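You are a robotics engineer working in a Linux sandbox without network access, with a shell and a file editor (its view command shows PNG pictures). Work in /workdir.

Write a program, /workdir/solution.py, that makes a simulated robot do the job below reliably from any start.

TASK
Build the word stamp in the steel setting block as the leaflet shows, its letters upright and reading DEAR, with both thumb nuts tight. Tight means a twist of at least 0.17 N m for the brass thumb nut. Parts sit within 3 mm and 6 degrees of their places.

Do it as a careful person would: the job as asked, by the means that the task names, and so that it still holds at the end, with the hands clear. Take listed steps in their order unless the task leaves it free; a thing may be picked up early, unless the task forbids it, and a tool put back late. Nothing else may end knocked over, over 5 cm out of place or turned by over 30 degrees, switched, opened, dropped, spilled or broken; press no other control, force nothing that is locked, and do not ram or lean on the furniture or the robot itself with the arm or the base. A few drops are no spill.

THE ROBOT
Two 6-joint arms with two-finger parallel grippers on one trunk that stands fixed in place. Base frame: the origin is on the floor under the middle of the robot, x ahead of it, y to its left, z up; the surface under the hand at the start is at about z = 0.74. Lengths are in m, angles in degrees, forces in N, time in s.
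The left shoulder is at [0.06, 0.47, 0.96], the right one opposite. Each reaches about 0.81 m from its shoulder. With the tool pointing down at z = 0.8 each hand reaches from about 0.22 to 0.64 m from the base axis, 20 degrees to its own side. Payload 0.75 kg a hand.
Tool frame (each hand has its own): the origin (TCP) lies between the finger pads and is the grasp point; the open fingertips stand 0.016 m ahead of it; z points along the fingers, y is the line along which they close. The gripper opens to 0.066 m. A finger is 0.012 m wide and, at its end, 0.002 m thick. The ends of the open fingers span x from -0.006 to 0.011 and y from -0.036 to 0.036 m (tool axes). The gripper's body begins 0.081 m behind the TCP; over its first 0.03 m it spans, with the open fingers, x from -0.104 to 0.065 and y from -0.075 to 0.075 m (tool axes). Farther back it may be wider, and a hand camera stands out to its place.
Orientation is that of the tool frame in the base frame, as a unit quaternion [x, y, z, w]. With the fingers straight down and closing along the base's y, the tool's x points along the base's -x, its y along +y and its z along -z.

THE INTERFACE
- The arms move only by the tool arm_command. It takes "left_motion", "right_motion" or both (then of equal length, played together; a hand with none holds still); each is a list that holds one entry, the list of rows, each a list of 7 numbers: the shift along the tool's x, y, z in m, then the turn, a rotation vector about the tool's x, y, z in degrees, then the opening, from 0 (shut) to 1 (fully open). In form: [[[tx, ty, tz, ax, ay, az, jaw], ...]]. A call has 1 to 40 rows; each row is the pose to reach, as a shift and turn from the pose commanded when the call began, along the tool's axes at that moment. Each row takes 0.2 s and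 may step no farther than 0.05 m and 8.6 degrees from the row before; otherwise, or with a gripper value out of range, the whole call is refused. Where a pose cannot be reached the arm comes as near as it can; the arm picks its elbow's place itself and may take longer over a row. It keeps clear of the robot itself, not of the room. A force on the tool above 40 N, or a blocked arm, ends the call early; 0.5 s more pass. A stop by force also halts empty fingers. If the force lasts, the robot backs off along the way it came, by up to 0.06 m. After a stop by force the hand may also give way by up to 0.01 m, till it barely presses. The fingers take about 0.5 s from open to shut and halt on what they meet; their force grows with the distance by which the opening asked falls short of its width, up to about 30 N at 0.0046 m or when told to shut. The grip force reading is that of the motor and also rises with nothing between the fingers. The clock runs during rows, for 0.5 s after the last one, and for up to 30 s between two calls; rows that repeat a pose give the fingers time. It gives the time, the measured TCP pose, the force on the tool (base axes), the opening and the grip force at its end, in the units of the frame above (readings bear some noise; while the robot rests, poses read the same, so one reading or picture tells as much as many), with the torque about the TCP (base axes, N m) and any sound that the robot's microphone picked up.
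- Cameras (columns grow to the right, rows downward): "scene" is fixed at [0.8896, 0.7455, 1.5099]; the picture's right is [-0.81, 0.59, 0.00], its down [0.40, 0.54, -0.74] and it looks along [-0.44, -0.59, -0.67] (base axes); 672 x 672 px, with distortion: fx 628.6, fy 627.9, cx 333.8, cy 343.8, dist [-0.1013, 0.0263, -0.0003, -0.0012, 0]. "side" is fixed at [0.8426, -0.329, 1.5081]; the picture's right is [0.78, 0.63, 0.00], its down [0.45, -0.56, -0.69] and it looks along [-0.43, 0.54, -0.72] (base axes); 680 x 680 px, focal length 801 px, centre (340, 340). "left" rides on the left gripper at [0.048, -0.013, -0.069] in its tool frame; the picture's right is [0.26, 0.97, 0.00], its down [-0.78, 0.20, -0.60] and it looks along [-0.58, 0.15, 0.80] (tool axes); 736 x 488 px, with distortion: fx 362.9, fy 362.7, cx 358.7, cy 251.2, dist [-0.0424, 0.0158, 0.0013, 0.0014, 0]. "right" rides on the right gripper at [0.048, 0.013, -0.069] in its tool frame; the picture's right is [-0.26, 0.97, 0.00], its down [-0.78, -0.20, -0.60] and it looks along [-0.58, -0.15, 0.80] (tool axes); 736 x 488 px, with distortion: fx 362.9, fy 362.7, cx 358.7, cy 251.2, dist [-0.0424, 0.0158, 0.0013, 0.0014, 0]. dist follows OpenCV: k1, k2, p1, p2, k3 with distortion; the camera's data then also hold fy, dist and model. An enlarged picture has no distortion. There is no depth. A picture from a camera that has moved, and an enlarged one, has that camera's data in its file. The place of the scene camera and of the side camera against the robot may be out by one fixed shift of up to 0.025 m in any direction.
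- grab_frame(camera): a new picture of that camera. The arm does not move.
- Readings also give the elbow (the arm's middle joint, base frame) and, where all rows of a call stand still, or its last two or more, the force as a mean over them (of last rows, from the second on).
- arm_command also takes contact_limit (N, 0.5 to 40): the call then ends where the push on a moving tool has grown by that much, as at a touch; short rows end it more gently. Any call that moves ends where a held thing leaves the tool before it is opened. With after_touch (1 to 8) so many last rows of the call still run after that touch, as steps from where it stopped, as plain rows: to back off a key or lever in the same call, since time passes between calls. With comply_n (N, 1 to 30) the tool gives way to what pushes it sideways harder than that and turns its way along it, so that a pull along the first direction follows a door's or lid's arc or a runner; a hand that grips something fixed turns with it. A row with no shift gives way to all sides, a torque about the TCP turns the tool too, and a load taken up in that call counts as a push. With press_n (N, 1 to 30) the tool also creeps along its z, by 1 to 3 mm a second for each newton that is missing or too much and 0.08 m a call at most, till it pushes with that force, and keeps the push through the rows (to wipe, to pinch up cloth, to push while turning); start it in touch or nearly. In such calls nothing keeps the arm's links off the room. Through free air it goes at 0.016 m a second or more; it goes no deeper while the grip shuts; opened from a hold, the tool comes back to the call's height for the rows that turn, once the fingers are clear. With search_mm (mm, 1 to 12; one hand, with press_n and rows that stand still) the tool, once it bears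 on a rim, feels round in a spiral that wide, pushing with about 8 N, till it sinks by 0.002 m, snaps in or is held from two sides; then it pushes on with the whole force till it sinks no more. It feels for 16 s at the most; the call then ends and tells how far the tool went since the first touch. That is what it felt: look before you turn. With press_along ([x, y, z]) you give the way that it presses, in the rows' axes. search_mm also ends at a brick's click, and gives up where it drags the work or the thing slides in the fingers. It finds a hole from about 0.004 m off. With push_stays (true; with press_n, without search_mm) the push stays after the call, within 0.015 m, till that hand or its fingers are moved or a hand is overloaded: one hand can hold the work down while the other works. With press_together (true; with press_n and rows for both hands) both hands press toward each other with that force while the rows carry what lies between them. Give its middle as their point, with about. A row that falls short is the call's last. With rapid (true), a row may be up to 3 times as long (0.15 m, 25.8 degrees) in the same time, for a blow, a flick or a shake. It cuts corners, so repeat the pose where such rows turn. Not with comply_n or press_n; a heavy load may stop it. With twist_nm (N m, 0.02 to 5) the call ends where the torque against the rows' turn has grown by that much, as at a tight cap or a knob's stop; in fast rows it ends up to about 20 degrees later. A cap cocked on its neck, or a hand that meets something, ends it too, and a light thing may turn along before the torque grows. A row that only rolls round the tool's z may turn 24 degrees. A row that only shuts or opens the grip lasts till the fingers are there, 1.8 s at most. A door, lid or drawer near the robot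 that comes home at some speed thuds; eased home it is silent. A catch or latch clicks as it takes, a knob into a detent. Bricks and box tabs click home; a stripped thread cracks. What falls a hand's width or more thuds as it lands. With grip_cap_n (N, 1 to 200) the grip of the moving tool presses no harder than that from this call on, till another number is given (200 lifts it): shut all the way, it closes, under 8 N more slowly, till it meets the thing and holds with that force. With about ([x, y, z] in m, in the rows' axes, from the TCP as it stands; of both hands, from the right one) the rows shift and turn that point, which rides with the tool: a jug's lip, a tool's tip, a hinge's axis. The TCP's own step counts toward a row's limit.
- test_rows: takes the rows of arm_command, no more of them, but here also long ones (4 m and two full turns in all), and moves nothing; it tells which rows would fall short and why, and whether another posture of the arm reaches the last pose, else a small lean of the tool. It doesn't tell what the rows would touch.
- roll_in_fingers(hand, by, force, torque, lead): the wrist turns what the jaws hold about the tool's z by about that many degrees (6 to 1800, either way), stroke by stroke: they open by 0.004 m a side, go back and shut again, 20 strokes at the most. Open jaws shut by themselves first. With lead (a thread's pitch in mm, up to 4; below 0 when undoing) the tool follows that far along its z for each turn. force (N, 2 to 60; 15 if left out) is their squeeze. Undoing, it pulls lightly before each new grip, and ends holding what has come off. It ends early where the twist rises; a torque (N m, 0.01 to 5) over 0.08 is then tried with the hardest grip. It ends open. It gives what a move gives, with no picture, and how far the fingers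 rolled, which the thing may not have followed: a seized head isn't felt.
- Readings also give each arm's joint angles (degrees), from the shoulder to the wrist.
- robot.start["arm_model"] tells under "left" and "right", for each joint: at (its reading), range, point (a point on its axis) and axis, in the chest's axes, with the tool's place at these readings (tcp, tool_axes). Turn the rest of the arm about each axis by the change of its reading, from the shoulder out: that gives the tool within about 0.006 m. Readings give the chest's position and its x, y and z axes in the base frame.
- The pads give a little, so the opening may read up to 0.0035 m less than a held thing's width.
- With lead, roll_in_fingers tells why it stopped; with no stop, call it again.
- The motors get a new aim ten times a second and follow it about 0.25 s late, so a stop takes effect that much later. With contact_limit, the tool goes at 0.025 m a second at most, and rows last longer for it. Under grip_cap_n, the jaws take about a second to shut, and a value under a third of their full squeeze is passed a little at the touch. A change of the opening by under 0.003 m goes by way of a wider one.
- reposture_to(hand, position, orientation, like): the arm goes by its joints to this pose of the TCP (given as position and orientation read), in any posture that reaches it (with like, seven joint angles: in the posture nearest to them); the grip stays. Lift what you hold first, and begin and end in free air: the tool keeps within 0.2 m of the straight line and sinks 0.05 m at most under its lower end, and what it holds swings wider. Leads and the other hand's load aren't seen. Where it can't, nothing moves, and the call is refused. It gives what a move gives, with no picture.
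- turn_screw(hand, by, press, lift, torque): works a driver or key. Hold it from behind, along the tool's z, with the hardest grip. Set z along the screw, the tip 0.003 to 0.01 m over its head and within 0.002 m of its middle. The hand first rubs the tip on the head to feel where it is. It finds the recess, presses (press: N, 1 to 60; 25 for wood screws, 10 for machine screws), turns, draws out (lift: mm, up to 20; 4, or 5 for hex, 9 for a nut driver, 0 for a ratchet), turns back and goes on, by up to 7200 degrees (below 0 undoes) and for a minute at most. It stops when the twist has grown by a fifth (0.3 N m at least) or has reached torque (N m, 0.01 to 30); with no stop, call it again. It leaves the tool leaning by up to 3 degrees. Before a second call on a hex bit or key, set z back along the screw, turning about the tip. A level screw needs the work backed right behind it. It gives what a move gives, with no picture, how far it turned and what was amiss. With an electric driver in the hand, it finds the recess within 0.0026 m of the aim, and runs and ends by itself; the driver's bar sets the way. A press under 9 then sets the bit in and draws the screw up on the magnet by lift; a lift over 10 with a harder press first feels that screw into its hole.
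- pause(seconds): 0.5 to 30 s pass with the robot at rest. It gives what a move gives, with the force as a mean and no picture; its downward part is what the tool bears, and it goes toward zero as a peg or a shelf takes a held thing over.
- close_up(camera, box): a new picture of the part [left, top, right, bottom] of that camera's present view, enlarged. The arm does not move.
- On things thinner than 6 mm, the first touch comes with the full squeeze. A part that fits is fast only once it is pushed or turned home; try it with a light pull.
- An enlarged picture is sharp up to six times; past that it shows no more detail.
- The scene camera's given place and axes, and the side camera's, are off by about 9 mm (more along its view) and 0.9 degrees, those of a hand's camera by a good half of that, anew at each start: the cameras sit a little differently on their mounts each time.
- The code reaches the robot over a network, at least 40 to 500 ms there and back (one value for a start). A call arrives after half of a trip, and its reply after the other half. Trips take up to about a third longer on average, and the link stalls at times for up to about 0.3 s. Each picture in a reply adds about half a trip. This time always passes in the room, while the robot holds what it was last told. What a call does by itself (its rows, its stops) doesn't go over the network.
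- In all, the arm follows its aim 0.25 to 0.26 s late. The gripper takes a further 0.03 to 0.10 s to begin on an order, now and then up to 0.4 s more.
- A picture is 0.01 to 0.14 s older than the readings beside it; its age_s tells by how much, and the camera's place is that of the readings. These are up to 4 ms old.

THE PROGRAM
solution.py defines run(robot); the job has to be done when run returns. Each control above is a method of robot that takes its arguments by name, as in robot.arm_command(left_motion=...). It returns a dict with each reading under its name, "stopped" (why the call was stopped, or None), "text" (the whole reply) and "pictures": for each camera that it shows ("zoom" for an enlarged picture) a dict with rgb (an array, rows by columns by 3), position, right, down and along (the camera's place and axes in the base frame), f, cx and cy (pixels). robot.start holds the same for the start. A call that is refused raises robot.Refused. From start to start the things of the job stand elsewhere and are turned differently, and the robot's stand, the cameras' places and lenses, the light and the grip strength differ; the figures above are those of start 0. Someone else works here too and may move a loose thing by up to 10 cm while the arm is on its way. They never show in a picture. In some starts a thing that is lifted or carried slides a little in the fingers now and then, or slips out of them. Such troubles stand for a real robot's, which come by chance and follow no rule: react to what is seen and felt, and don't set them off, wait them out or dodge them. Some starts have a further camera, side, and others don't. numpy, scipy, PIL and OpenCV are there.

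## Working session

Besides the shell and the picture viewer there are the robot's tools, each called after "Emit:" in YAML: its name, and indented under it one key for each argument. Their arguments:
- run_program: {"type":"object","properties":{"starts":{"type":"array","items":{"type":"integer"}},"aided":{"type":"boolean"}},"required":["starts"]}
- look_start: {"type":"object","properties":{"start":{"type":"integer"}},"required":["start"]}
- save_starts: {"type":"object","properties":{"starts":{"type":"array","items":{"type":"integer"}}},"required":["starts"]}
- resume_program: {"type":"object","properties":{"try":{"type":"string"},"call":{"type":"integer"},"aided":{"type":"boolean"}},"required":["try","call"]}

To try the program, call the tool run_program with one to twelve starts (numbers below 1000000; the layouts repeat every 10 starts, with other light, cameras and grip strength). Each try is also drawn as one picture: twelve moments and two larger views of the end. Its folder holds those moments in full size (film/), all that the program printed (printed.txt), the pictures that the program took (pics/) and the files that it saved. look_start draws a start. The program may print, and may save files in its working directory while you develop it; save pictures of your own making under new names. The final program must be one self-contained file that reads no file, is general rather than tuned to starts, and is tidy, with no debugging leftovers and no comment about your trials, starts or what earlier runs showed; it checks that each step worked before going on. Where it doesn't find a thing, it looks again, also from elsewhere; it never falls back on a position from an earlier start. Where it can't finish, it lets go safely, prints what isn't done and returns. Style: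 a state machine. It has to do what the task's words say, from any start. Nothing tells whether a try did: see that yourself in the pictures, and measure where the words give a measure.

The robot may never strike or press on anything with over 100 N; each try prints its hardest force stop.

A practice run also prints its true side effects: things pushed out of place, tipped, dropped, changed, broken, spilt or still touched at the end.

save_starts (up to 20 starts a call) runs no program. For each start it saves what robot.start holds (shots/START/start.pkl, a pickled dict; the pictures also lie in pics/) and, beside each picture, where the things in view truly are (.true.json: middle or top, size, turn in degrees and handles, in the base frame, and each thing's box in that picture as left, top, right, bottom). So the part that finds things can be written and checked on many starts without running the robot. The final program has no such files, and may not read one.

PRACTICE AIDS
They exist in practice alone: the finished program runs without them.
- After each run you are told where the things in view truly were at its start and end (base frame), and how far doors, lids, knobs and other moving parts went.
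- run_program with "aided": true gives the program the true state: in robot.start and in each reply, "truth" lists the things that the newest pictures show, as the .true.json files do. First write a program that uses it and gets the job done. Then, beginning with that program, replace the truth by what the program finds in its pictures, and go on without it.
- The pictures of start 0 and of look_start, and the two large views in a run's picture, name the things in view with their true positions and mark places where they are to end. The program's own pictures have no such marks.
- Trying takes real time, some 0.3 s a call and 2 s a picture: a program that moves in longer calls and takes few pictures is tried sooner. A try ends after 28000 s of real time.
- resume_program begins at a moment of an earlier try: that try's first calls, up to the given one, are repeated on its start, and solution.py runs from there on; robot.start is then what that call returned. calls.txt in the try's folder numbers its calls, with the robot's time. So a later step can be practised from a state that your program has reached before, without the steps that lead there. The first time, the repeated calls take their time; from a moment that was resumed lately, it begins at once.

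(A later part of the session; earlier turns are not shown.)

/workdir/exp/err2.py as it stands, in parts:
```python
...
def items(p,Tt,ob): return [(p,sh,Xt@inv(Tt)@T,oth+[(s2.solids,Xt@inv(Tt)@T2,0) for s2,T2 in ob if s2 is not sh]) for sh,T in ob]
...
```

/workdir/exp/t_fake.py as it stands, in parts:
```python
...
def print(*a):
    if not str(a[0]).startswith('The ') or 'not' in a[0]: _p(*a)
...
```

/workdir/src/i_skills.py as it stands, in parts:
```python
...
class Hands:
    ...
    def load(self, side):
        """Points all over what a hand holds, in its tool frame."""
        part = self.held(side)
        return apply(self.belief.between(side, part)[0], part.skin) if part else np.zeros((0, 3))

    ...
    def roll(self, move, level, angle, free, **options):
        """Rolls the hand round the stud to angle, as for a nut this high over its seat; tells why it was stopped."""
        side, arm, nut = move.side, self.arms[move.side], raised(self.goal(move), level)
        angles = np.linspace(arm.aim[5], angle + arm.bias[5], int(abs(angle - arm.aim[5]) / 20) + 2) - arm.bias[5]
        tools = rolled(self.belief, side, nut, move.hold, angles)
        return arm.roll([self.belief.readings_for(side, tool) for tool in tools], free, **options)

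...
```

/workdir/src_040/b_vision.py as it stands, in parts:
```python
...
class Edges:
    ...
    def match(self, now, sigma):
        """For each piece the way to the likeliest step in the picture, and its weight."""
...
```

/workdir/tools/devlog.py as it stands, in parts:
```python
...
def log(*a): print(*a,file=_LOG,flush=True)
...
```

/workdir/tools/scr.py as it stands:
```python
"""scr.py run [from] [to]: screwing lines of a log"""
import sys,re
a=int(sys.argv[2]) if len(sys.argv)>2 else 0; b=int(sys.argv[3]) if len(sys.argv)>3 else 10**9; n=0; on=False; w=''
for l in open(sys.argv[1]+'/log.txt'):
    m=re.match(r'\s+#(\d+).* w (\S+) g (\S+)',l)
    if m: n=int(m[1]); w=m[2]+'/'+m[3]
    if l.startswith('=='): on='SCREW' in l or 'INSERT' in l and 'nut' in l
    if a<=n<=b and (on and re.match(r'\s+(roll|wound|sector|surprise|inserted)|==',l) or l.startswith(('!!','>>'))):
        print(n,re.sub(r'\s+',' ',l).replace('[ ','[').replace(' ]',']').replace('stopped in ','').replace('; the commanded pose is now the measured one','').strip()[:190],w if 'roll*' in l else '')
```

```bash
cd /workdir && for s in 124 128 129 130 131 132; do echo "--- $s"; python tools/scr.py runs/041_start$s | grep -v "surprise\|>>\|sector" | grep -B4 "pushed off" | cut -c1-175; done
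```

```text
--- 124
603 roll* q5 -163 twist 0.171 T 0.222 Fz 8 h 3.17 lvl -1.6 astray [2.1 0.7 -4.3] lag [-0.84 -0.27] 23.5/24
605 roll q5 46 twist 0.000 T 0.005 Fz -0 h 2.59 lvl 2.6 astray [-0.2 -1.1 -1.2] lag [-1.02 -0.64] bias [0.02 -0.09 -0.02 -0.05 0.16] 
605 wound h 2.74 gap 2.18 handle frame [0.04 0.2 28.45 -0.42 0.01 0.23] block [475.23 110.93 93.59] 
608 roll* q5 -145 twist 0.000 T -0.008 Fz 1 h 2.74 lvl -1.4 astray [3.8 -5.6 -3.8] lag [-0.33 -0.12] row 14 (left hand): the held thing left the tool 0.0/18
608 !! TROUBLE the hand was pushed off the second nut 
--
620 == SCREW second nut at 621 cpu 174 
630 roll q5 -1 twist -0.018 T 0.002 Fz -1 h 2.70 lvl 2.7 astray [1.5 0.6 2.7] lag [-1.77 -0.46] bias [0.05 -0.14 -0.12 0.12 -0.02] 
630 wound h 3.03 gap 2.42 handle frame [0.04 0.23 28.47 -0.37 0.05 0.2] block [480.17 107.48 97.54] 
633 roll* q5 -160 twist 0.000 T 0.007 Fz 0 h 3.03 lvl 2.8 astray [-2. 1.6 4.2] lag [-0.35 -0.12] row 12 (left hand): the held thing left the tool 0.0/19
633 !! TROUBLE the hand was pushed off the second nut 
--- 128
768 roll* q5 -154 twist 0.220 T 0.250 Fz 3 h 5.61 lvl 1.6 astray [0.6 -1.4 -3.3] lag [-0.32 -0.37] 23.7/33
770 roll q5 154 twist -0.026 T -0.009 Fz 1 h 4.75 lvl 4.8 astray [0.4 -0.6 -1.3] lag [-0.64 -0.66] bias [0.02 -0.23 -0.11 -0.02 0.14] 
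770 wound h 4.76 gap 3.95 handle frame [-0.05 -0.19 28.73 -0.24 0.03 0.05] block [430.94 141.87 56.19] 
773 roll* q5 -146 twist 0.000 T 0.041 Fz -0 h 4.76 lvl 1.0 astray [-15. 8.2 1.9] lag [-0.16 -0.12] row 19 (left hand): the held thing left the tool 0.1/26
773 !! TROUBLE the hand was pushed off the second nut 
777 == SCREW second nut at 777 cpu 235 
789 roll q5 159 twist -0.017 T -0.002 Fz -1 h 3.35 lvl 3.4 astray [-0.2 0.4 0.1] lag [-1.1 -0.33] bias [-0.01 -0.21 0.05 0.15 0.21] 
789 wound h 3.31 gap 2.44 handle frame [-0.07 -0.2 28.77 -0.25 0. 0.06] block [432.11 139.68 52.77] 
792 roll* q5 -34 twist 0.000 T -0.007 Fz -0 h 3.31 lvl 0.4 astray [-3.5 -6.1 0.7] lag [-0.17 -0.12] row 14 (left hand): the held thing left the tool 0.0/25
792 !! TROUBLE the hand was pushed off the second nut 
--- 129
547 roll q5 117 twist 0.020 T -0.003 Fz 2 h 1.92 lvl 1.9 astray [-1. 1.7 -0.2] lag [-0.93 -0.08] bias [-0.05 -0.06 0.24 -0.06 -0.03] 
548 roll q5 166 twist -0.014 T 0.011 Fz -1 h 1.92 lvl 1.9 astray [0.2 0.5 -0.5] lag [-0.98 -0.34] bias [-0.07 -0.06 0.18 0.05 0.03] 
548 wound h 2.00 gap 1.44 handle frame [0.24 0.11 28.51 -0.46 -0.06 0.13] block [444.89 168.72 90.06] 
551 roll* q5 -125 twist 0.000 T 0.050 Fz 1 h 2.00 lvl -1.3 astray [9.9 -6.4 0.1] lag [-0.23 -0.12] row 20 (left hand): the held thing left the tool 0.0/26
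551 !! TROUBLE the hand was pushed off the first nut 
555 == SCREW first nut at 555 cpu 154 
567 roll q5 166 twist -0.036 T 0.039 Fz 1 h 1.61 lvl 1.6 astray [1. 1.3 0.9] lag [-1.01 -0.13] bias [0.09 -0.2 0.26 -0.04 -0.07] 
567 wound h 1.85 gap 1.29 handle frame [0.24 0.11 28.51 -0.49 -0.05 0.12] block [444.64 168.42 90.46] 
570 roll* q5 24 twist 0.000 T -0.002 Fz 0 h 1.85 lvl -0.4 astray [-0.4 3.5 1.7] lag [-0.23 -0.12] row 12 (left hand): the held thing left the tool 0.0/26
570 !! TROUBLE the hand was pushed off the first nut 
--
589 roll q5 115 twist -0.007 T -0.011 Fz 0 h 2.06 lvl 2.1 astray [-0.1 -1.4 -0.7] lag [-0.96 -0.53] bias [-0.07 -0.19 -0.06 -0.03 -0.21] 
590 roll q5 165 twist -0.012 T -0.009 Fz -0 h 2.06 lvl 2.1 astray [-0.4 1.1 -0.5] lag [-1.06 -0.42] bias [-0.06 -0.19 -0.02 0.02 -0.19] 
590 wound h 2.09 gap 1.52 handle frame [0.25 0.09 28.51 -0.48 -0.05 0.12] block [446. 167.96 89.4] 
593 roll* q5 53 twist 0.000 T 0.053 Fz -0 h 2.09 lvl -1.0 astray [-5. 9.2 1.7] lag [-0.23 -0.12] row 10 (left hand): the held thing left the tool 0.0/26
593 !! TROUBLE the hand was pushed off the first nut 
--- 130
526 roll* q5 -155 twist 0.114 T 0.145 Fz 9 h 2.75 lvl -1.0 astray [-0.8 0.3 -1.1] lag [-0.08 -0.26] 23.6/21
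528 roll q5 -6 twist -0.032 T -0.002 Fz 0 h 2.33 lvl 2.3 astray [0.8 0.4 -0.8] lag [-0.66 -0.15] bias [0.07 -0. 0.13 -0.1 -0.22] 
528 wound h 2.40 gap 2.17 handle frame [-0.22 -0.05 28.04 -0.09 -0.1 -0.33] block [476.77 114.8 78.06] 
531 roll* q5 -138 twist 0.000 T -0.022 Fz 2 h 2.40 lvl -1.9 astray [5.3 -9.9 -1.4] lag [-0.22 -0.12] row 11 (left hand): the held thing left the tool 0.2/16
531 !! TROUBLE the hand was pushed off the second nut 
--- 131
566 == SCREW first nut at 566 cpu 158 
575 roll q5 158 twist 0.004 T -0.016 Fz -1 h 1.36 lvl 1.4 astray [0.1 0.8 -0.4] lag [-1.73 -0.2] bias [-0.03 -0.32 0.27 0.12 -0.13] 
575 wound h 1.60 gap 1.05 handle frame [-0.07 0.37 28.5 -0.16 -0.06 -0.21] block [460.86 119.01 85.62] 
578 roll* q5 -58 twist 0.000 T 0.043 Fz 0 h 1.60 lvl -0.9 astray [-18. -12.8 3.5] lag [-0.3 -0.12] row 15 (left hand): the held thing left the tool 0.0/26
578 !! TROUBLE the hand was pushed off the first nut 
--
597 roll q5 110 twist 0.035 T 0.034 Fz -0 h 1.33 lvl 1.3 astray [-0.2 -0.2 1.5] lag [-1.38 -0.03] bias [0.03 -0.17 0.24 0.02 -0.23] 
598 roll q5 159 twist -0.042 T 0.001 Fz -1 h 1.33 lvl 1.3 astray [0.2 0.9 -1.7] lag [-1.45 -0.37] bias [0.04 -0.17 0.16 0.13 -0.05] 
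598 wound h 1.45 gap 0.87 handle frame [-0.09 0.38 28.52 -0.21 -0.04 -0.2] block [463.08 115.61 86.41] 
601 roll* q5 -58 twist 0.000 T -0.021 Fz 1 h 1.45 lvl -3.1 astray [-18.8 -11.8 -1.4] lag [-0.31 -0.12] row 15 (left hand): the held thing left the tool 0.0/26
601 !! TROUBLE the hand was pushed off the first nut 
--
623 roll q5 110 twist 0.044 T 0.023 Fz -0 h 1.14 lvl 1.1 astray [-0.2 -1. -0.7] lag [-1.85 -0.48] bias [0.04 -0.27 0.05 -0.04 0.08] 
624 roll q5 160 twist -0.034 T -0.025 Fz -1 h 1.14 lvl 1.1 astray [1. 0.1 -0.1] lag [-1.67 -0.51] bias [0.03 -0.27 -0. 0.04 0.05] 
624 wound h 1.14 gap 0.60 handle frame [-0.09 0.39 28.49 -0.23 -0.06 -0.2] block [482.06 107.42 77.37] 
627 roll* q5 59 twist 0.000 T 0.003 Fz -1 h 1.14 lvl -1.7 astray [-10.1 5.3 3.2] lag [-0.33 -0.12] row 10 (left hand): the held thing left the tool 0.0/25
627 !! TROUBLE the hand was pushed off the first nut 
--- 132
569 roll* q5 -159 twist 0.156 T 0.274 Fz 2 h 2.21 lvl -0.4 astray [-2.7 0.8 -0.9] lag [-0.6 -0.12] 23.1/33
571 roll q5 160 twist -0.037 T -0.017 Fz 0 h 1.33 lvl 1.3 astray [0.3 0.4 -0.2] lag [-0.84 -0.5] bias [-0.01 -0.24 -0.04 -0.06 0.11] 
571 wound h 1.24 gap 0.87 handle frame [0.21 -0.13 28.35 0.02 0.08 -0.34] block [448.61 87.73 85.79] 
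574 roll* q5 14 twist 0.000 T 0.016 Fz 1 h 1.24 lvl -1.8 astray [4.4 -0.9 0.7] lag [-0.19 -0.12] row 12 (left hand): the held thing left the tool 0.0/24
574 !! TROUBLE the hand was pushed off the second nut 
```

```bash
cd /workdir && cat > tools/turns.py <<'E'
"""turns.py runs...: per nut, cumulative turns at each wind-back with seen height"""
import sys,re
for run in sys.argv[1:]:
    cur=None; tot={}; out={}; q=None; 
    for l in open(run+'/log.txt'):
        m=re.match(r'== (\w+) (\w+) nut',l)
        if m:
            cur=m[2]
            if m[1]=='INSERT': tot[cur]=0; out[cur]=out.get(cur,'')+' |I'; q=None
            if m[1]=='SCREW': out[cur]=out.get(cur,'')+' |S'
        m=re.match(r'\s+inserted (\w+) (\S+)',l)
        if m and cur: out[cur]+='(%s)'%m[2]
        m=re.match(r'\s+roll(\*?) q5 (\S+) twist (\S+) T (\S+)',l)
        if m and cur:
            if m[1]:
                if q is not None: tot[cur]+=abs(float(m[2])-q)/360
                else: out[cur]+=' start'
                if q is None or abs(float(m[2])-q)>20: out[cur]+=' T%.0f%s'%(float(m[4])*100,'!' if 'left the' in l else 's' if 'stopped' in l else '')
            q=float(m[2])
        m=re.match(r'\s+wound h (\S+)',l)
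        if m: out[cur]+=' [%.1f+%.1f=%.1f]'%(tot[cur],float(m[1]),tot[cur]+float(m[1]))
    print(run)
    for k,v in out.items(): print('  ',k,v,' total %.2f'%tot.get(k,0))
E
python tools/turns.py runs/041_start12[3-9] runs/041_start13[0-2]
```

```text
runs/041_start123
   first  |I(6.1) start T-2 |S [0.0+6.2=6.2] T2 [0.9+5.2=6.1] T6 [1.8+4.3=6.1] T6 [2.7+3.4=6.0] T6 [3.6+2.5=6.0] T8 [4.4+1.6=6.1] T3 |S [5.3+1.3=6.6] T37 [5.7+1.0=6.8]  total 5.82
   second  |I(5.7) start T4 |S [0.0+7.0=7.0] T6 [0.9+5.9=6.8] T3 [1.8+5.0=6.8] T4 [2.7+4.2=6.9] T4 [3.5+3.4=6.9] T10 |S [4.4+2.4=6.8] T4 [4.9+1.8=6.7] T3 [5.4+1.3=6.7] T8 [5.9+0.9=6.7] [6.3+0.4=6.7] |S [6.4+0.8=7.2]  total 6.41
runs/041_start124
   first  |I(5.8) start T5 |S [0.0+6.3=6.3] T4 [0.9+5.6=6.5] T4 [1.8+5.3=7.1] T3 [2.7+4.2=6.9] T4 [3.5+3.2=6.8] T3 [4.4+2.4=6.9] T8 [5.3+1.5=6.9] T8  total 6.06
   second  |I |I |I(6.9) start T4 |I(7.0) start T4 |S [0.0+6.8=6.8] T7 [0.6+6.0=6.6] T12 [1.2+5.3=6.5] T15 [1.7+4.5=6.2] T14 [2.3+3.8=6.1] T18 [2.9+3.2=6.1] T22 [3.5+2.7=6.2] T-1! |S |S [4.0+3.0=7.0] T1! |S  total 4.45
runs/041_start125
   first  |I(6.1) start T4 |S [0.0+6.6=6.6] T4 [0.9+6.0=6.8] T6 [1.8+4.9=6.7] T0 [2.7+3.9=6.6] T4 [3.6+3.0=6.6] T7 [4.4+2.2=6.6] T6 [5.3+1.3=6.6] T4 |S [5.8+1.9=7.8] T1! |S |S [6.1+1.7=7.8] T0! |S [6.4+1.7=8.1] T1! |S [6.8+1.7=8.5] T-0! |S [7.1+1.7=8.8] T-2! |S [7.5+1.7=9.2] T-0!  total 7.83
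   second  |I(6.1) start T9 |S [0.0+6.0=6.0] T3 [0.9+5.2=6.1] T3 [1.7+4.5=6.2] T2 [2.6+3.6=6.2] T-0 [3.5+2.9=6.3] T4 [4.3+1.7=6.0] T14 [5.2+0.9=6.1]  total 5.24
runs/041_start126
   first  |I(6.3) start T3 |S [0.0+5.8=5.8] T7 [0.9+5.0=5.9] T7 |S |S [1.8+4.3=6.1] T6 |S [2.7+3.5=6.2] T7 [3.6+2.6=6.2] T3 [4.4+1.7=6.1] T7 |S [5.3+0.5=5.8]  total 5.82
   second  |I(6.0) start T1 |S |S [0.0+5.8=5.8] T4 [0.9+4.9=5.8] T4 [1.8+4.0=5.8] T8 [2.7+3.1=5.8] T2 [3.7+2.3=6.0] T3 [4.6+1.3=5.9] T3 [5.1+0.8=5.9] [6.0+-0.1=5.9] |S [6.0+0.7=6.8]  total 6.07
runs/041_start127
   first  |I(5.0) start T9 |S [0.0+6.2=6.2] T1 [0.9+5.3=6.2] T2 [1.8+4.3=6.1] T3 [2.7+3.6=6.3] T4 [3.6+2.8=6.3] T6 [4.4+1.9=6.4] T7 [5.3+1.1=6.4] T9 |S [5.6+0.9=6.5] T13 [5.7+0.7=6.4]  total 5.83
   second  |I(6.1) start T6 |S [0.0+6.5=6.5] T4 [0.9+5.9=6.7] T5 [1.7+4.9=6.6] T7 [2.6+3.9=6.5] T5 [3.4+3.0=6.4] T3 [4.3+2.1=6.4] T7 [5.2+1.2=6.3] T8 [5.5+1.2=6.7] |S [6.0+0.7=6.7]  total 6.08
runs/041_start128
   first  |I(5.6) start T0 |S [0.0+6.3=6.3] T7 [0.9+5.6=6.5] T6 |S [1.8+4.9=6.7] T4 [2.7+4.2=6.9] T7 [3.6+3.1=6.7] T8 [4.4+2.4=6.8] T3 [5.3+1.6=6.9] T9  total 6.10
   second  |I(7.6) start T5 |I(8.9) start T4 |S [0.0+10.5=10.5] T1 [0.9+8.8=9.7] T11 |I(8.3) start T3 |I(8.7) start T7 |I(9.1) start T2 |S [0.0+9.2=9.2] T2 [0.9+8.5=9.4] T2 |S |S |S [1.8+7.9=9.6] T7 [2.6+7.5=10.1] T6 [3.5+7.2=10.7] T21 [4.4+6.5=10.8] T29 [5.2+5.6=10.8] T25 [6.1+4.8=10.8] T4! |S [6.9+3.3=10.2] T-1!  total 7.44
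runs/041_start129
   first  |I(5.8) start T5 |S [0.0+6.6=6.6] T4 [0.9+5.7=6.6] T1 [1.8+4.2=6.0] T5 [2.7+3.7=6.3] T0 [3.6+2.6=6.2] T0 [4.4+2.2=6.7] T0 [5.3+1.3=6.6] T2 |S [5.8+2.0=7.8] T5! |S [6.6+1.9=8.5] T-0! |S [7.0+2.1=9.1] T5! |S [7.3+2.0=9.4] T24 [8.2+1.8=10.0] T23 [9.1+1.2=10.3]  total 9.12
   second  |I(5.5) start T2 |S [0.0+6.7=6.7] T9 [0.9+5.8=6.7] T4 [1.7+5.1=6.8] T5 [2.6+4.1=6.7] T5 [3.4+3.2=6.7] T-0 [4.3+2.5=6.8] T5 [5.2+1.7=6.9] T28 [6.0+1.2=7.3] |S [6.0+1.4=7.4] [6.1+1.7=7.8]  total 6.14
runs/041_start130
   first  |I(5.9) start T4 |S [0.0+6.2=6.2] T2 [0.9+5.7=6.6] T4 [1.7+5.2=6.9] T5 [2.6+4.2=6.8] T3 [3.4+3.2=6.6] T4 [4.3+2.3=6.6] T8 [5.2+1.4=6.6] T12 |S [5.8+0.7=6.4] |S [5.9+1.0=6.8]  total 5.98
   second  |I(6.2) start T5 |S [0.0+5.9=5.9] T5 [0.4+5.2=5.6] T12 [0.8+4.7=5.6] T9 [1.2+4.3=5.6] T12 [1.7+3.9=5.5] T9 [2.1+3.5=5.6] T12 [2.5+3.2=5.7] T15 [2.9+2.8=5.6] T14 [3.3+2.4=5.7] T-2! |S [3.7+2.0=5.7] T8 [4.1+1.8=5.8] T9 [4.5+1.4=5.9] T11 [4.9+1.0=5.9] T13 [5.1+0.9=6.0] |S [5.2+1.0=6.2]  total 5.58
runs/041_start131
   first  |I(6.7) start T3 |S [0.0+6.5=6.5] T4 [0.9+5.6=6.5] T5 [1.8+4.6=6.4] T-0 [2.7+3.5=6.2] T6 [3.5+2.5=6.0] T3 [4.4+1.5=5.9] T3 |S [5.1+1.6=6.7] T4! |S [5.7+1.4=7.2] T-2! |S |S [6.3+1.1=7.5] T0! |S [6.6+1.4=8.0]  total 6.63
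   second  |I(6.6) start T7 |S [0.0+6.4=6.4] T3 [0.9+5.6=6.5] T4 [1.8+4.9=6.7] T4 |S [2.7+3.8=6.5] T4 [3.6+2.9=6.5] T-2 [4.4+2.0=6.4] T8 [5.3+1.5=6.8] T11 [6.0+0.8=6.8] |S [6.0+0.9=6.9]  total 6.03
runs/041_start132
   first  |I(7.0) start T0 |S [0.0+6.8=6.8] T3 [0.9+6.0=6.9] T2 [1.8+5.2=7.1] T-2 [2.7+4.2=6.9] T2 [3.7+3.3=7.0] T4 [4.6+2.5=7.0] T-1 [5.5+1.3=6.8] T2 |S [6.0+0.9=6.9]  total 5.99
   second  |I |I(5.9) start T2 |S [0.0+7.8=7.8] T6 [0.9+6.8=7.7] T2 [1.8+6.0=7.8] T7 [2.7+5.1=7.7] T8 [3.6+4.2=7.7] T8 [4.4+3.0=7.5] T9 [5.3+2.2=7.5] T27 [6.2+1.2=7.5] T2! |S [6.6+1.1=7.8] |S [6.6+1.1=7.8]  total 6.69
```

```bash
cd /workdir && cat src/d_parts.py
```

```text
# ---------------------------------------------------------------- the parts (mm)

WORD = 'DEAR'
PITCH, STUD_X = 21.5, 54.0
POCKET_FLOOR, FRAME_TOP, STUD_TIP = 10.0, 13.9, 50.0
LETTER_NECK, LETTER_TOP, PLATE_TOP, NUT_TOP = 17.0, 31.0, 9.7, 14.0
LETTER_SEAT = FRAME_TOP - LETTER_NECK
PLATE_SEAT = LETTER_SEAT + LETTER_TOP
NUT_SEAT = PLATE_SEAT + PLATE_TOP
NUT_WIDTH, THREAD_PITCH, THREAD_LENGTH = 25.0, 1.0, 6.2
FINGERTIP = 16.0
FOOT_BAR = [(-6.7, -10.1), (6.7, -10.1), (6.7, -8.55), (-6.7, -8.55)]
GLYPHS = {
    'D': [[(-5.3, 7.8), (-5.3, -5.2), (0.8, -5.2), (2.6, -4.8), (4.2, -3.9), (5.9, -1.7), (6.4, 0.6), (6.2, 3.4),
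           (5.0, 5.7), (3.8, 6.8), (1.9, 7.5), (-0.6, 7.8)],
          [(-2.6, 5.8), (-0.1, 5.8), (2.3, 5.0), (3.4, 3.7), (3.8, 1.3), (3.4, -1.0), (1.5, -2.9), (-0.7, -3.2),
           (-2.6, -3.2)]],
    'E': [[(-4.9, 7.8), (-4.9, -5.2), (5.9, -5.2), (5.9, -3.2), (-2.2, -3.2), (-2.2, 0.4), (4.9, 0.4), (4.9, 2.4),
           (-2.2, 2.4), (-2.2, 5.8), (5.5, 5.8), (5.5, 7.8)]],
    'A': [[(-1.5, 7.7), (-6.3, -5.3), (-3.6, -5.3), (-2.4, -2.0), (2.6, -2.0), (3.8, -5.3), (6.5, -5.3), (1.7, 7.7)],
          [(0.1, 5.7), (2.0, 0.0), (-1.8, 0.0)]],
    'R': [[(-5.7, 7.7), (-5.7, -5.3), (-3.0, -5.3), (-3.0, -0.4), (0.3, -0.4), (3.4, -5.3), (6.3, -5.3), (2.9, 0.1),
           (4.9, 1.3), (5.7, 2.7), (5.7, 4.6), (5.0, 6.2), (4.0, 7.0), (2.0, 7.7)],
          [(-3.0, 5.6), (1.9, 5.5), (2.9, 4.5), (2.9, 2.9), (1.7, 1.8), (-3.0, 1.8)]],
}


class Look:
    """How to find one sort of part.

    face: the height of its top face; spots: points on that face; paint(colours, which): whether the
    colours at those spots that show suit it; period: the turn after which it looks the same; grain
    (mm) and yaw_step: how finely to scan; faintest: the least answer of a scan that is followed up.
    """

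    def __init__(self, shape, face, spots, paint, period, grain, yaw_step, faintest):
        self.yaws, self.surest = np.arange(0, period, yaw_step), 0.5
        self.shape, self.face, self.paint = shape, face, paint
        self.spots = np.array([(x, y, face) for x, y in spots]) * MM
        self.period, self.grain, self.yaw_step, self.faintest = period, grain, yaw_step, faintest
        self.corners = np.vstack([solid.points for solid in shape.solids])
        self.size = np.ptp(self.corners[:, :2], axis=0).max()


def grey(colours, _):
    return np.median(np.ptp(colours, axis=1) / (colours.max(axis=1) + 25)) < 0.3


def red(colours, _):
    r, g, b = colours.T + 5
    return np.mean((r > 1.3 * g) & (g - b < 0.15 * (r - b))) > 0.6


def brass(colours, _):
    r, g, b = colours.T + 5
    return np.mean((g - b > 0.55 * (r - b)) & (g < 1.12 * r) & (b < 0.92 * g)) > 0.6


def wall(axis, length, top, bevel, *faces):
    """A wall along axis between two faces (place, inward), whose inward faces are bevelled at the top."""
    section = [(at - inward * back, z) for at, inward in faces for back, z in ((0, 0), (0, top - 1.3), (bevel, top))]
    return hull([(end, across, z) if axis == 'x' else (across, end, z)
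                 for across, z in section for end in (-length / 2, length / 2)])


def block_look():
    lines = (rectangle(160, 62, 16) + rectangle(160, 62, 2.7) + uprights(160, 62, 2.7, 16) + rectangle(133.8, 41.4, 16)
             + rectangle(130.8, 38.8, POCKET_FLOOR) + rectangle(86, 22.8, POCKET_FLOOR))
    solids = [box(-80, 80, -31, 31, 0, POCKET_FLOOR)]
    for end in (-1, 1):
        solids += [wall('x', 160, 16, 1.3, (31 * end, 0), (19.4 * end, -end)),
                   wall('y', 62, 16, 1.5, (80 * end, 0), (65.4 * end, -end))]
    spots = itertools.product(range(-70, 71, 14), (-26, 26))
    return Look(Shape(lines, solids=solids), 16, spots, grey, 180, 2.5, 3, 0.13)


def frame_look():
    lines = rectangle(130, 38, FRAME_TOP) + rectangle(130, 38, 0) + uprights(130, 38, 0, FRAME_TOP)
    for slot in range(4):
        lines += rectangle(16.9, 18.7, FRAME_TOP - 1.3, (slot - 1.5) * PITCH)
    studs = (-STUD_X, STUD_X)
    solids = [wall('y', 38, FRAME_TOP, 0.9, (x - 2.3, -1), (x + 2.3, 1)) for x in (-PITCH, 0, PITCH)]
    for end in (-1, 1):
        solids += [wall('x', 130, FRAME_TOP, 0.9, (19 * end, 0), (9.35 * end, -end)),
                   wall('y', 38, FRAME_TOP, 0.9, (65 * end, 0), (40.7 * end, -end)),
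                   drum(STUD_X * end, (0, 3), (45, 3), (STUD_TIP, 1.2))]
    shape = Shape(lines, rods=[(x, 3, 16, 44) for x in studs], solids=solids)
    return Look(shape, FRAME_TOP, itertools.product(range(-60, 61, 12), (-15, 15)), grey, 180, 2.0, 3, 0.13)


def letter_look(letter):
    lines = (rectangle(19.6, 24, LETTER_TOP) + rectangle(20, 24, LETTER_NECK) + uprights(20, 24, LETTER_NECK, 30)
             + rectangle(16, 17.8, 2.3) + uprights(16, 17.8, 2.3, LETTER_NECK))
    strokes = GLYPHS[letter] + [FOOT_BAR]
    for stroke in strokes:
        lines += outline(stroke, LETTER_TOP)
    spots = list(itertools.product(np.arange(-8, 8.1, 1), np.arange(-10.3, 10, 1)))
    inked = np.array([sum(cv2.pointPolygonTest(np.float32(s), p, False) > 0 for s in strokes) % 2 for p in spots])

    def printed(colours, which):
        light = colours.mean(axis=1)
        return light.std() > 8 and inked[which].std() > 0 and np.corrcoef(light, inked[which])[0, 1] < -0.72

    solids = [box(-10, 10, -12, 12, LETTER_NECK, LETTER_TOP), box(-8, 8, -8.9, 8.9, 0, LETTER_NECK)]
    return Look(Shape(lines, solids=solids), LETTER_TOP, spots, printed, 360, 1.0, 12, 0.15)


def handle_look():
    lines = rectangle(130, 28, PLATE_TOP) + rectangle(130, 28, 0) + uprights(130, 28, 0, PLATE_TOP)
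    knob = drum(0, *[(43.8 + 13.2 * np.sin(a), 13.2 * np.cos(a)) for a in np.radians([-70, -35, 0, 35, 70])])
    shape = Shape(lines, rings=[(x, PLATE_TOP, 3.3) for x in (-STUD_X, STUD_X)], balls=[(43.8, 13.2)],
                  solids=[box(-65, 65, -14, 14, 0, PLATE_TOP), drum(0, (0, 10), (35, 8)), knob])
    return Look(shape, PLATE_TOP, itertools.product(range(-60, 61, 12), (-10, 10)), red, 180, 2.0, 3, 0.13)


def nut_look():
    shape = Shape(rings=[(0, NUT_TOP, 11.95), (0, NUT_TOP, 3.35), (0, 4, 12.4)], rods=[(0, 12.5, 5, 13)],
                  solids=[drum(0, (4, 12.3), (NUT_TOP, 12.0))])
    spots = [(r * np.cos(a), r * np.sin(a)) for r in (6, 9.5) for a in np.radians(np.arange(0, 360, 30))]
    return Look(shape, NUT_TOP, spots, brass, 1, 1.0, 1, 0.2)


def leaflet_look():
    ends = (-200, 200)
    lines = rectangle(400, 194, 4) + [((x, -97, 4), (x, 54.6, 265)) for x in ends]
    board = hull([(x, y + back, z) for x in ends for y, z in ((-97, 4), (54.6, 265)) for back in (0, 2)])
    props = hull([(x, y, z) for x in (-135, 135) for y, z in ((-94, 4), (85, 4), (25, 205))])
    spots = itertools.product((-190, -175, -160, 160, 175, 190), range(-80, 90, 20))
    look = Look(Shape(lines, solids=[board, props, box(-200, 200, -97, 97, 0, 4)]), 4, spots, grey, 360, 4, 3, 0.05)
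    look.yaws, look.surest = np.arange(-120, -59, 3), 0.75
    return look


def fingers_shape(opening):
    """The two fingers in the tool frame at this opening (m)."""
    lines, solids = [], []
    for sign in (-1, 1):
        def at(x, y, z):
            return x, sign * (opening / MM / 2 - 0.15 + y), z

        front, outer, back = at(9, 0, 16), at(9, 1.7, 16), at(-0.9, 0, 16)
        lines += [(front, outer), (front, back), (outer, at(17.5, 18.1, -24)), (back, at(-14.5, 3.7, -24))]
        waist = [at(x, y, -34) for x in (19.6, -18) for y in (4.6, 22.3)]
        root = [at(x, y, z) for x in (29, -27) for y in (6, 27) for z in (-47, -62)]
        solids += [hull([front, outer, back, at(-0.9, 1.7, 16)] + waist), hull(waist + root)]
    return Shape(lines, solids=solids)


class Hold:
    """A way to grip a part: the fingertips reach deep mm past the point at, with this turn and lean.

    That point lies aside mm along the tool's x, where the pads are. Only a final hold will do for
    putting the part into its seat.
    """

    def __init__(self, at, deep, yaw, lean, width, cost=0.0, final=True, aside=1.2):
        self.tool = (shift(*np.multiply(at, MM)) @ turn('z', yaw) @ turn('y', 180 + lean)
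                     @ shift(-aside * MM, 0, (deep - FINGERTIP) * MM))
        self.width, self.cost, self.final = width * MM, cost, final


class Part:
    """A thing of the job.

    mouth: how far (mm) over its seat it first meets what it goes into; play: how loosely it sits there.
    """

    def __init__(self, name, look, holds=(), mouth=0.0, play=None):
        self.name, self.look, self.holds, self.mouth, self.play = name, look, holds, mouth * MM, play
        self.bulk, self.berth = look.shape.solids, 0.0
        self.skin = Solid(look.corners).skin(8 * MM) if holds else None

    def __repr__(self):
        return self.name


def make_parts():
    """The block, the frame, the handle, the letters in their order, the two nuts and the leaflet."""
    leans = (0, -10, 10, -20, 20, -30, 30, -40, 40)
    block = Part('setting block', block_look())
    frame = Part('frame', frame_look(),
                 [Hold((x, 0, 10), 2.5, yaw, lean, 38, abs(x) / 25)
                  for x in (0, -20, 20) for yaw in (0, 180) for lean in leans],
                 16 - POCKET_FLOOR, spread((0.25, 0.25, 0.1), (0.1, 0.05, 0.2)))
    handle = Part('handle', handle_look(),
                  [Hold((x, 0, 6), 3.5, yaw, lean, 28) for x, yaw in ((-18, 0), (18, 180)) for lean in leans],
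                  STUD_TIP - PLATE_SEAT, spread((0.2, 0.2, 0.15), (0.15, 0.1, 0.2)))
    letter_holds = [Hold((0, 0, 24), 4.5, yaw, lean, 20 if yaw % 180 else 24, final=not yaw % 180, aside=3.2)
                    for yaw in (0, 90, 180, 270) for lean in leans + (-35, 35, -45, 45)]
    letters = [Part('letter ' + letter, letter_look(letter), letter_holds, FRAME_TOP - LETTER_SEAT,
                    spread((0.3, 0.3, 0.15), (0.5, 0.5, 1.5))) for letter in WORD]
    # The first lean brings the wrist's middle over the stud, so that screwing moves the wrist's joints alone.
    nut, nut_holds = nut_look(), [Hold((0, 0, 10), 2.0, yaw, lean, NUT_WIDTH, final=abs(lean) < 2, aside=4.0)
                                  for yaw in range(0, 360, 30) for lean in (-1.07, -12, 12, -22, 22, -32, 32, -40, 40)]
    nuts = [Part(name + ' nut', nut, nut_holds, STUD_TIP - NUT_SEAT, spread((0.15, 0.15, 0.4), 0.5))
            for name in ('first', 'second')]
    leaflet = Part('leaflet', leaflet_look())
    leaflet.bulk = [hull([(x, y, z) for x in (-200, 200) for y, z in ((-99, 0), (97, 0), (97, 4), (55, 266))])]
    leaflet.berth = 4 * MM
    return [block, frame, handle] + letters + nuts + [leaflet]
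```

```bash
cd /workdir && cat > tools/tq.py <<'E'
"""tq.py runs: torque sequences of the stepwise turning"""
import sys,re
for run in sys.argv[1:]:
    print(run); out=''; q=None; w=''
    for l in open(run+'/log.txt'):
        m=re.match(r'\s+#(\d+).* w (\S+) g (\S+)',l)
        if m: w=m[2]; g=m[3]; n=m[1]
        m=re.match(r'== SCREW (\w+) nut',l)
        if m: out+='\n  %s #%s'%(m[1],n)
        m=re.match(r'\s+roll(\*?) q5 (\S+) twist (\S+) T (\S+).*astray \[(.*?)\]',l)
        if m:
            if m[1] and q is not None:
                d=abs(float(m[2])-q); a=[float(v) for v in m[5].split()]
                if d<30: out+=' %s%.0f'%('' if d<9 else '>',float(m[4])*100)
                else: out+=' <%.0f:%.0f>'%(d,float(m[4])*100)
                last=a
            q=float(m[2])
        m=re.match(r'\s+wound h (\S+)',l)
        if m: out+=' |h%.1f'%float(m[1])
        if 'tightened to' in l: out+='  = '+l.strip()[13:]+' g'+g+' astray %s'%last
        if l.startswith('!!') and out: out+=' '+l.strip()[11:40]
    print(out[1:])
E
python tools/tq.py runs/041_start12[3679] runs/041_start13[0-2] | sed 's/\( |h[0-9.]* <[0-9]*:-\?[0-9]*>\)\{3\}//' 
```

```text
runs/041_start123
  first #430 |h3.4 <320:6> |h2.5 <319:8> |h1.6 <296:3> <301:4>
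  second #530 |h4.2 <319:4> |h3.4 <319:10> the fingers do not come to re
  second #600 |h0.9 4 3 >4 >3 >3 >5 >-1 >2 >2 >4 >5 |h0.4 2 8 >16  = 0.14 loose 186 g29 astray [1.0, 0.2, 2.8]
  first #654 |h1.3 <176:37> |h1.0 25 16 9 16 31  = 0.27 loose 6 g29 astray [-0.6, -0.2, -0.0]
  second #683 |h0.8 35  = 0.27 loose 0 g29 astray [0.9, 0.5, 0.4]
runs/041_start126
  first #345 |h5.8 <320:7> |h5.0 <320:7> the fingers do not come to re
  first #398 the fingers do not come to re
  first #430 |h4.3 <320:6> the fingers do not come to re
  first #467 1
  second #566 the fingers do not come to re
  second #605 |h3.1 <330:2> |h2.3 <329:3> |h1.3 <185:3> |h0.8 2 -1 >4 >4 >5 >-2 >3 >-1 >1 >4 >2 >2 >3 >-4 >4 >3 >2 >3 >3 >8 |h-0.1 9 17  = 0.14 loose 342 g27 astray [1.1, 0.8, 0.7]
  first #697 |h0.5 -2 3 >4 >7 >8 >1 >5 >11 15 15 17 14 10 16 16 21 23 25 24 23 29  = 0.27 loose 126 g26 astray [-1.8, -1.7, 0.1]
  second #737 |h0.7 7 18 33  = 0.27 loose 6 g26 astray [-0.5, 0.8, 1.9]
runs/041_start127
  first #386 |h3.6 <320:4> |h2.8 <319:6> |h1.9 <320:7> |h1.1 <88:9> <84:6>
  second #472 |h3.9 <309:5> |h3.0 <309:3> |h2.1 <309:7> |h1.2 <133:8> |h1.2 8 10 7 10 >9 >11 8 11 8 8 >9 >4 >9 >13 14  = 0.14 loose 156 g27 astray [-1.3, -0.3, -0.4]
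  first #538 |h0.9 <38:13> |h0.7 14 5 10 >17 11 6 24 31  = 0.27 loose 24 g27 astray [-0.3, -0.3, -0.5]
  second #576 |h0.7 8 19 26 26 17 6 15 32  = 0.27 loose 12 g27 astray [-1.9, -0.3, -0.1]
runs/041_start129
  first #319 |h3.7 <320:0> |h2.6 <320:0> |h2.2 <320:0> |h1.3 <176:2> <134:2>
  second #454 |h4.1 <310:5> |h3.2 <311:-0> |h2.5 <310:5> |h1.7 <309:28> |h1.2 17  = 0.14 loose 0 g33 astray [0.3, 2.5, -0.7]
  first #528 |h2.0 <291:5> the hand was pushed off the f
  first #555 |h1.9 <142:-0> the hand was pushed off the f
  first #574 |h2.1 <112:5> the hand was pushed off the f
  first #597 |h2.0 <318:24> |h1.8 <318:23> |h1.2 25 37  = 0.27 loose 0 g33 astray [-0.4, 2.0, 0.4]
  second #638 |h1.4 >-30 |h1.7 18 8 24 29  = 0.27 loose 6 g33 astray [0.1, 2.4, 0.1]
runs/041_start130
  first #369 |h4.2 <310:3> |h3.2 <309:4> |h2.3 <309:8> |h1.4 <216:12> <98:5>
  second #477 |h4.3 <149:12> |h3.9 <149:9> |h3.5 <149:12> |h3.2 <148:15> |h2.8 <150:14> |h2.4 <132:-2> the hand was pushed off the s
  second #535 |h1.0 <77:13> |h0.9 6 11 16  = 0.14 loose 12 g21 astray [1.2, -0.5, -0.3]
  first #577 |h0.7 13 27 26 14 11 11 26 26  = 0.27 loose 18 g21 astray [-3.9, -0.6, -1.7]
  second #602 |h1.0 13 15 6 11 12 17 15 13 12 14 19 14 18 17 21 19 20 17 21 20 21 17 16 23  = 0.27 loose 36 g21 astray [-0.4, -0.1, 2.1]
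  first #645 |h1.0 14 25 26 20 11 9 26  = 0.27 loose 18 g21 astray [-2.9, 0.0, -1.0]
runs/041_start131
  first #322 |h3.5 <319:6> |h2.5 <320:3> |h1.5 <253:3> <60:7>
  second #435 the fingers do not come to re
  second #493 |h1.5 <247:11> |h0.8 19  = 0.14 loose 0 g33 astray [-0.1, 2.2, -0.2]
  first #566 |h1.6 <216:4> the hand was pushed off the f
  first #582 |h1.4 <217:-2> the hand was pushed off the f
  first #605
  first #606 |h1.1 <101:0> the hand was pushed off the f
  first #631 |h1.4 31  = 0.27 loose 0 g33 astray [-0.4, 1.5, -1.2]
  second #655 |h0.9 32  = 0.27 loose 0 g33 astray [0.3, -0.2, 2.0]
runs/041_start132
  first #385 |h4.2 <329:2> |h3.3 <329:4> |h2.5 <329:-1> |h1.3 <178:2> the left arm was stopped: sto <145:2>
  second #519 |h5.1 <319:8> |h4.2 <320:8> |h3.0 <319:9> |h2.2 <319:27> |h1.2 <146:2> the hand was pushed off the s
  second #578 |h1.1 26  = 0.14 loose 0 g33 astray [0.8, 1.0, 0.4]
  first #605 |h0.9 41  = 0.27 loose 0 g33 astray [-0.1, 1.0, -0.3]
  second #628 |h1.1 24 24 15 17 34  = 0.27 loose 0 g32 astray [1.2, 2.0, 0.5]
```

```bash
cd /workdir && grep -n "  move.*nut" runs/041_start130/log.txt | cut -c1-200; python tools/scr.py runs/041_start130 395 560 | grep -v "surprise" | cut -c1-150 | awk 'NR<75'
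```

```text
786:  move first nut left hold [ -0.    -3.74  24.07 -90.     1.07] -> frame [-54.    0.   37.6   0.    0.  -45. ]
873:  move first nut left hold [ -0.    -3.74  24.07 -90.     1.07] -> frame [-54.    0.   37.6   0.    0.  -45. ]
876:  move first nut left hold [  -1.87   -3.24   24.07 -120.      1.07] -> frame [-54.    0.   37.6   0.    0.    0. ]
979:  move second nut right hold [ 3.74  0.   24.07  0.    1.07] -> table [320.   0.   0.   0.   0.   0.]
1023:  move second nut left hold [ 3.74  0.   24.07  0.    1.07] -> frame [  54.     0.    37.6   -0.    -0.  -135. ]
1113:  move second nut left hold [ 3.74  0.   24.07  0.    1.07] -> frame [  54.     0.    37.6   -0.    -0.  -135. ]
1116:  move second nut left hold [  -3.24   -1.87   24.07 -150.      1.07] -> frame [54.   0.  37.6  0.   0.   0. ]
1246:  move second nut left hold [  -3.24   -1.87   24.07 -150.      1.07] -> frame [54.   0.  37.6  0.   0.   0. ]
1337:  move first nut left hold [  -1.87   -3.24   24.07 -120.      1.07] -> frame [-54.    0.   37.6   0.    0.    0. ]
1392:  move second nut left hold [  -3.24   -1.87   24.07 -150.      1.07] -> frame [54.   0.  37.6  0.   0.   0. ]
1485:  move first nut left hold [  -1.87   -3.24   24.07 -120.      1.07] -> frame [-54.    0.   37.6   0.    0.    0. ]
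1545:  move first nut left hold [  -1.87   -3.24   24.07 -120.      1.07] -> frame [-54.    0.   37.6   0.    0.    0. ]
396 roll q5 154 twist -0.015 T -0.000 Fz -0 h 4.37 lvl 4.4 astray [1. 0.4 -1.5] lag [-0.91 -0.94] bias [0.04 0. -0.24 0.13 0.17] 
396 wound h 4.18 gap 4.12 handle frame [-0.19 0.02 27.92 -0.1 0.04 -0.04] block [476.08 114.29 78.19] 
399 roll* q5 -156 twist 0.017 T 0.030 Fz 4 h 4.18 lvl 0.3 astray [-1.2 1.7 -2.6] lag [-0.33 -0.38] 23.7/21
401 roll q5 154 twist -0.026 T -0.033 Fz 0 h 3.32 lvl 3.3 astray [-0.3 0.2 0.5] lag [-0.64 -0.58] bias [0.06 0. -0.19 0.04 0.14] 
401 wound h 3.20 gap 3.14 handle frame [-0.2 0.02 27.92 -0.11 0.04 -0.04] block [475.94 114.27 78.21] 
404 roll* q5 -155 twist 0.042 T 0.042 Fz 3 h 3.20 lvl 1.3 astray [-2.5 1.8 -0.9] lag [-0.57 -0.21] 23.5/21
406 roll q5 154 twist -0.027 T 0.017 Fz -0 h 2.34 lvl 2.3 astray [0. 1.1 0.7] lag [-0.64 -0.68] bias [0.1 0. -0.21 0.04 0.19] 
406 wound h 2.31 gap 2.27 handle frame [-0.24 0.03 27.92 -0.12 0.02 -0.04] block [475.92 114.3 78.19] 
409 roll* q5 -155 twist 0.053 T 0.076 Fz 4 h 2.31 lvl 0.5 astray [-1.7 1.4 -0.3] lag [-0.95 0.28] 24.0/21
411 roll q5 154 twist -0.021 T -0.024 Fz -0 h 1.45 lvl 1.5 astray [0.4 -0.1 0.1] lag [-0.79 -0.9] bias [0.09 0. -0.33 0.03 0.26] 
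411 wound h 1.40 gap 1.36 handle frame [-0.24 0.03 27.92 -0.12 0.02 -0.04] block [475.8 114.28 78.21] 
414 roll* q5 -62 twist 0.075 T 0.116 Fz 3 h 1.40 lvl -0.6 astray [0.1 -0.6 -0.8] lag [-0.56 -0.37] 23.5/21
419 >> The first nut is run down. 
453 == INSERT second nut at 453 cpu 122 
471 inserted True 6.2 
471 sector [-10.71 -160.71] 
472 roll* q5 -160 twist 0.025 T 0.050 Fz -1 h 6.20 lvl 5.4 astray [-1.4 0.7 2.3] lag [-1.01 -0.39] 24.0/21
477 >> The second nut is put in place. 
477 == SCREW second nut at 478 cpu 126 
486 sector [-5.64 -155.64] 
488 roll q5 -6 twist -0.027 T 0.017 Fz 2 h 5.96 lvl 6.0 astray [0.8 0.1 0.9] lag [-0.77 -0.42] bias [-0.04 -0. -0.08 0.08 -0.04] 
488 wound h 5.93 gap 5.89 handle frame [-0.24 0.06 27.96 -0.13 0.02 -0.04] block [476.87 114.78 78.26] 
491 roll* q5 -155 twist 0.064 T 0.054 Fz 6 h 5.93 lvl 3.6 astray [-1.8 0.2 0.6] lag [-0.31 -0.2] 24.1/21
493 roll q5 -6 twist -0.046 T 0.017 Fz 2 h 5.52 lvl 5.5 astray [1.6 0. 0.8] lag [-0.59 -0.31] bias [0.03 -0. 0.03 -0.12 -0.03] 
493 wound h 5.20 gap 5.11 handle frame [-0.26 0.02 27.98 -0.11 -0.01 -0.12] block [476.88 114.71 78.18] 
496 roll* q5 -155 twist 0.087 T 0.116 Fz 4 h 5.20 lvl 3.0 astray [-2.5 0.5 -0.9] lag [-0.22 -0.19] 24.3/21
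498 roll q5 -6 twist -0.051 T -0.000 Fz 0 h 4.78 lvl 4.8 astray [-1. -0.9 -2.1] lag [-0.69 -0.33] bias [0.09 -0. 0.07 -0.14 -0.15] 
498 wound h 4.74 gap 4.62 handle frame [-0.22 0.01 27.98 -0.1 -0.03 -0.18] block [476.8 114.73 78.13] 
501 roll* q5 -155 twist 0.079 T 0.094 Fz 11 h 4.74 lvl -0.4 astray [-1.3 0.6 -3.7] lag [-0.27 0.02] 23.3/21
503 roll q5 -6 twist -0.025 T 0.043 Fz 1 h 4.32 lvl 4.3 astray [0.3 0.1 0.3] lag [-0.66 -0.29] bias [0.06 -0. 0.11 -0.08 -0.21] 
503 wound h 4.31 gap 4.17 handle frame [-0.2 0.02 27.99 -0.09 -0.05 -0.21] block [476.82 114.82 78.11] 
506 roll* q5 -155 twist 0.086 T 0.116 Fz 12 h 4.31 lvl 1.2 astray [-1.3 0.2 -0.3] lag [-0.32 0.01] 23.4/21
508 roll q5 -6 twist -0.032 T 0.009 Fz 1 h 3.89 lvl 3.9 astray [0. -0.7 -1.] lag [-0.52 -0.42] bias [0.05 -0. 0.07 0.02 -0.16] 
508 wound h 3.86 gap 3.71 handle frame [-0.22 0.02 27.99 -0.09 -0.06 -0.24] block [476.8 114.81 78.1] 
511 roll* q5 -155 twist 0.095 T 0.088 Fz 11 h 3.86 lvl -0.5 astray [-1.4 0.5 -1.6] lag [-0.01 -0.22] 23.6/21
513 roll q5 -6 twist -0.038 T 0.031 Fz 2 h 3.44 lvl 3.4 astray [-0.3 0.1 -1.2] lag [-0.54 -0.49] bias [0.07 -0. 0.02 -0.05 -0.14] 
513 wound h 3.52 gap 3.34 handle frame [-0.21 -0.02 28.01 -0.08 -0.07 -0.28] block [476.81 114.82 78.09] 
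516 roll* q5 -155 twist 0.089 T 0.118 Fz 14 h 3.52 lvl -1.3 astray [-1.5 0.3 -1.8] lag [-0.08 -0.15] 23.9/21
518 roll q5 -6 twist -0.011 T 0.033 Fz 2 h 3.11 lvl 3.1 astray [0.4 -0.1 -0.7] lag [-0.59 -0.42] bias [0.09 -0. 0.02 -0.13 -0.13] 
518 wound h 3.17 gap 2.96 handle frame [-0.21 -0.05 28.03 -0.08 -0.08 -0.3] block [476.78 114.82 78.08] 
521 roll* q5 -154 twist 0.129 T 0.150 Fz 12 h 3.17 lvl -1.2 astray [-1.8 0.5 -1.4] lag [-0.23 0.12] 23.8/21
523 roll q5 -5 twist 0.005 T -0.008 Fz 1 h 2.76 lvl 2.8 astray [-0.1 -0.4 -0.5] lag [-0.55 -0.55] bias [0.07 -0. -0.04 -0.02 -0.09] 
523 wound h 2.75 gap 2.53 handle frame [-0.22 -0.03 28.02 -0.09 -0.09 -0.31] block [476.77 114.82 78.07] 
526 roll* q5 -155 twist 0.114 T 0.145 Fz 9 h 2.75 lvl -1.0 astray [-0.8 0.3 -1.1] lag [-0.08 -0.26] 23.6/21
528 roll q5 -6 twist -0.032 T -0.002 Fz 0 h 2.33 lvl 2.3 astray [0.8 0.4 -0.8] lag [-0.66 -0.15] bias [0.07 -0. 0.13 -0.1 -0.22] 
528 wound h 2.40 gap 2.17 handle frame [-0.22 -0.05 28.04 -0.09 -0.1 -0.33] block [476.77 114.8 78.06] 
531 roll* q5 -138 twist 0.000 T -0.022 Fz 2 h 2.40 lvl -1.9 astray [5.3 -9.9 -1.4] lag [-0.22 -0.12] row 11 (left hand): the held thing left the tool 
531 !! TROUBLE the hand was pushed off the second nut 
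531 >> screw: the hand was pushed off the second nut 
535 == SCREW second nut at 535 cpu 139 
545 sector [-5.86 -155.86] 
547 roll q5 -5 twist 0.016 T 0.025 Fz 2 h 1.80 lvl 1.8 astray [-0.5 0.9 0.1] lag [-0.43 -0.33] bias [0.03 -0.21 0.12 0.21 0.14] 
547 wound h 2.01 gap 1.64 handle frame [-0.27 -0.12 28.13 -0.08 -0.14 -0.34] block [476.76 114.78 78.06] 
550 roll* q5 -155 twist 0.107 T 0.083 Fz 10 h 2.01 lvl -1.6 astray [0.4 0.5 -0.9] lag [-0.22 -0.19] 23.4/21
552 roll q5 -6 twist -0.025 T -0.045 Fz 1 h 1.60 lvl 1.6 astray [-1.5 0.4 -0.7] lag [-0.45 -0.55] bias [0.06 -0.21 0.01 0.13 0.04] 
552 wound h 1.75 gap 1.35 handle frame [-0.26 -0.15 28.16 -0.1 -0.15 -0.34] block [476.75 114.78 78.06] 
555 roll* q5 -155 twist 0.037 T 0.094 Fz 7 h 1.75 lvl -2.5 astray [-1.1 -0.1 -1.7] lag [-0.2 -0.38] 23.7/21
557 roll q5 -6 twist -0.010 T 0.005 Fz 0 h 1.34 lvl 1.3 astray [-0.9 0.8 -1.] lag [-0.68 -0.6] bias [0.04 -0.21 -0.07 0.09 -0.] 
557 wound h 1.39 gap 0.96 handle frame [-0.26 -0.17 28.18 -0.11 -0.16 -0.34] block [476.76 114.74 78.05] 
560 roll* q5 -155 twist 0.054 T 0.106 Fz 9 h 1.39 lvl -3.2 astray [-1.2 0.1 -1.8] lag [-0.24 -0.37] 23.8/21
```

```bash
cd /workdir && cat > /tmp/a.py <<'E'
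import sys,re,pickle
for run in sys.argv[1:]:
    v=None;cur=None;ins=False
    for l in open(run+'/log.txt'):
        m=re.match(r'\s+look (v\d+) (\w+)',l)
        if m: v=m[1]; side=m[2]
        m=re.match(r'== (\w+) (\w+) nut',l)
        if m: cur=m[2]; ins=m[1]=='INSERT'
        m=re.match(r'\s+roll\* q5 (\S+)',l)
        if m and ins:
            q=pickle.load(open(run+'/'+v+'.pkl','rb'))['joints'][side][5]
            print(run[-3:],cur,side,'start stroke %.2f turns'%(abs(float(m[1])-q)/360))
E
python /tmp/a.py runs/041_start12[3-9] runs/041_start13[0-2]
```

```text
123 first right start stroke 0.00 turns
123 second left start stroke 0.00 turns
124 first left start stroke 0.20 turns
124 second left start stroke 0.00 turns
124 second left start stroke 0.20 turns
125 first left start stroke 0.47 turns
125 second left start stroke 0.50 turns
126 first left start stroke 0.28 turns
126 second left start stroke 0.11 turns
127 first left start stroke 0.39 turns
127 second right start stroke 0.08 turns
128 first left start stroke 0.64 turns
128 second left start stroke 0.36 turns
128 second left start stroke 0.33 turns
128 second left start stroke 0.17 turns
128 second left start stroke 0.11 turns
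128 second left start stroke 0.08 turns
129 first left start stroke 0.39 turns
129 second left start stroke 0.03 turns
130 first left start stroke 0.42 turns
130 second left start stroke 0.39 turns
131 first left start stroke 0.47 turns
131 second left start stroke 0.22 turns
132 first left start stroke 0.36 turns
132 second left start stroke 0.08 turns
```

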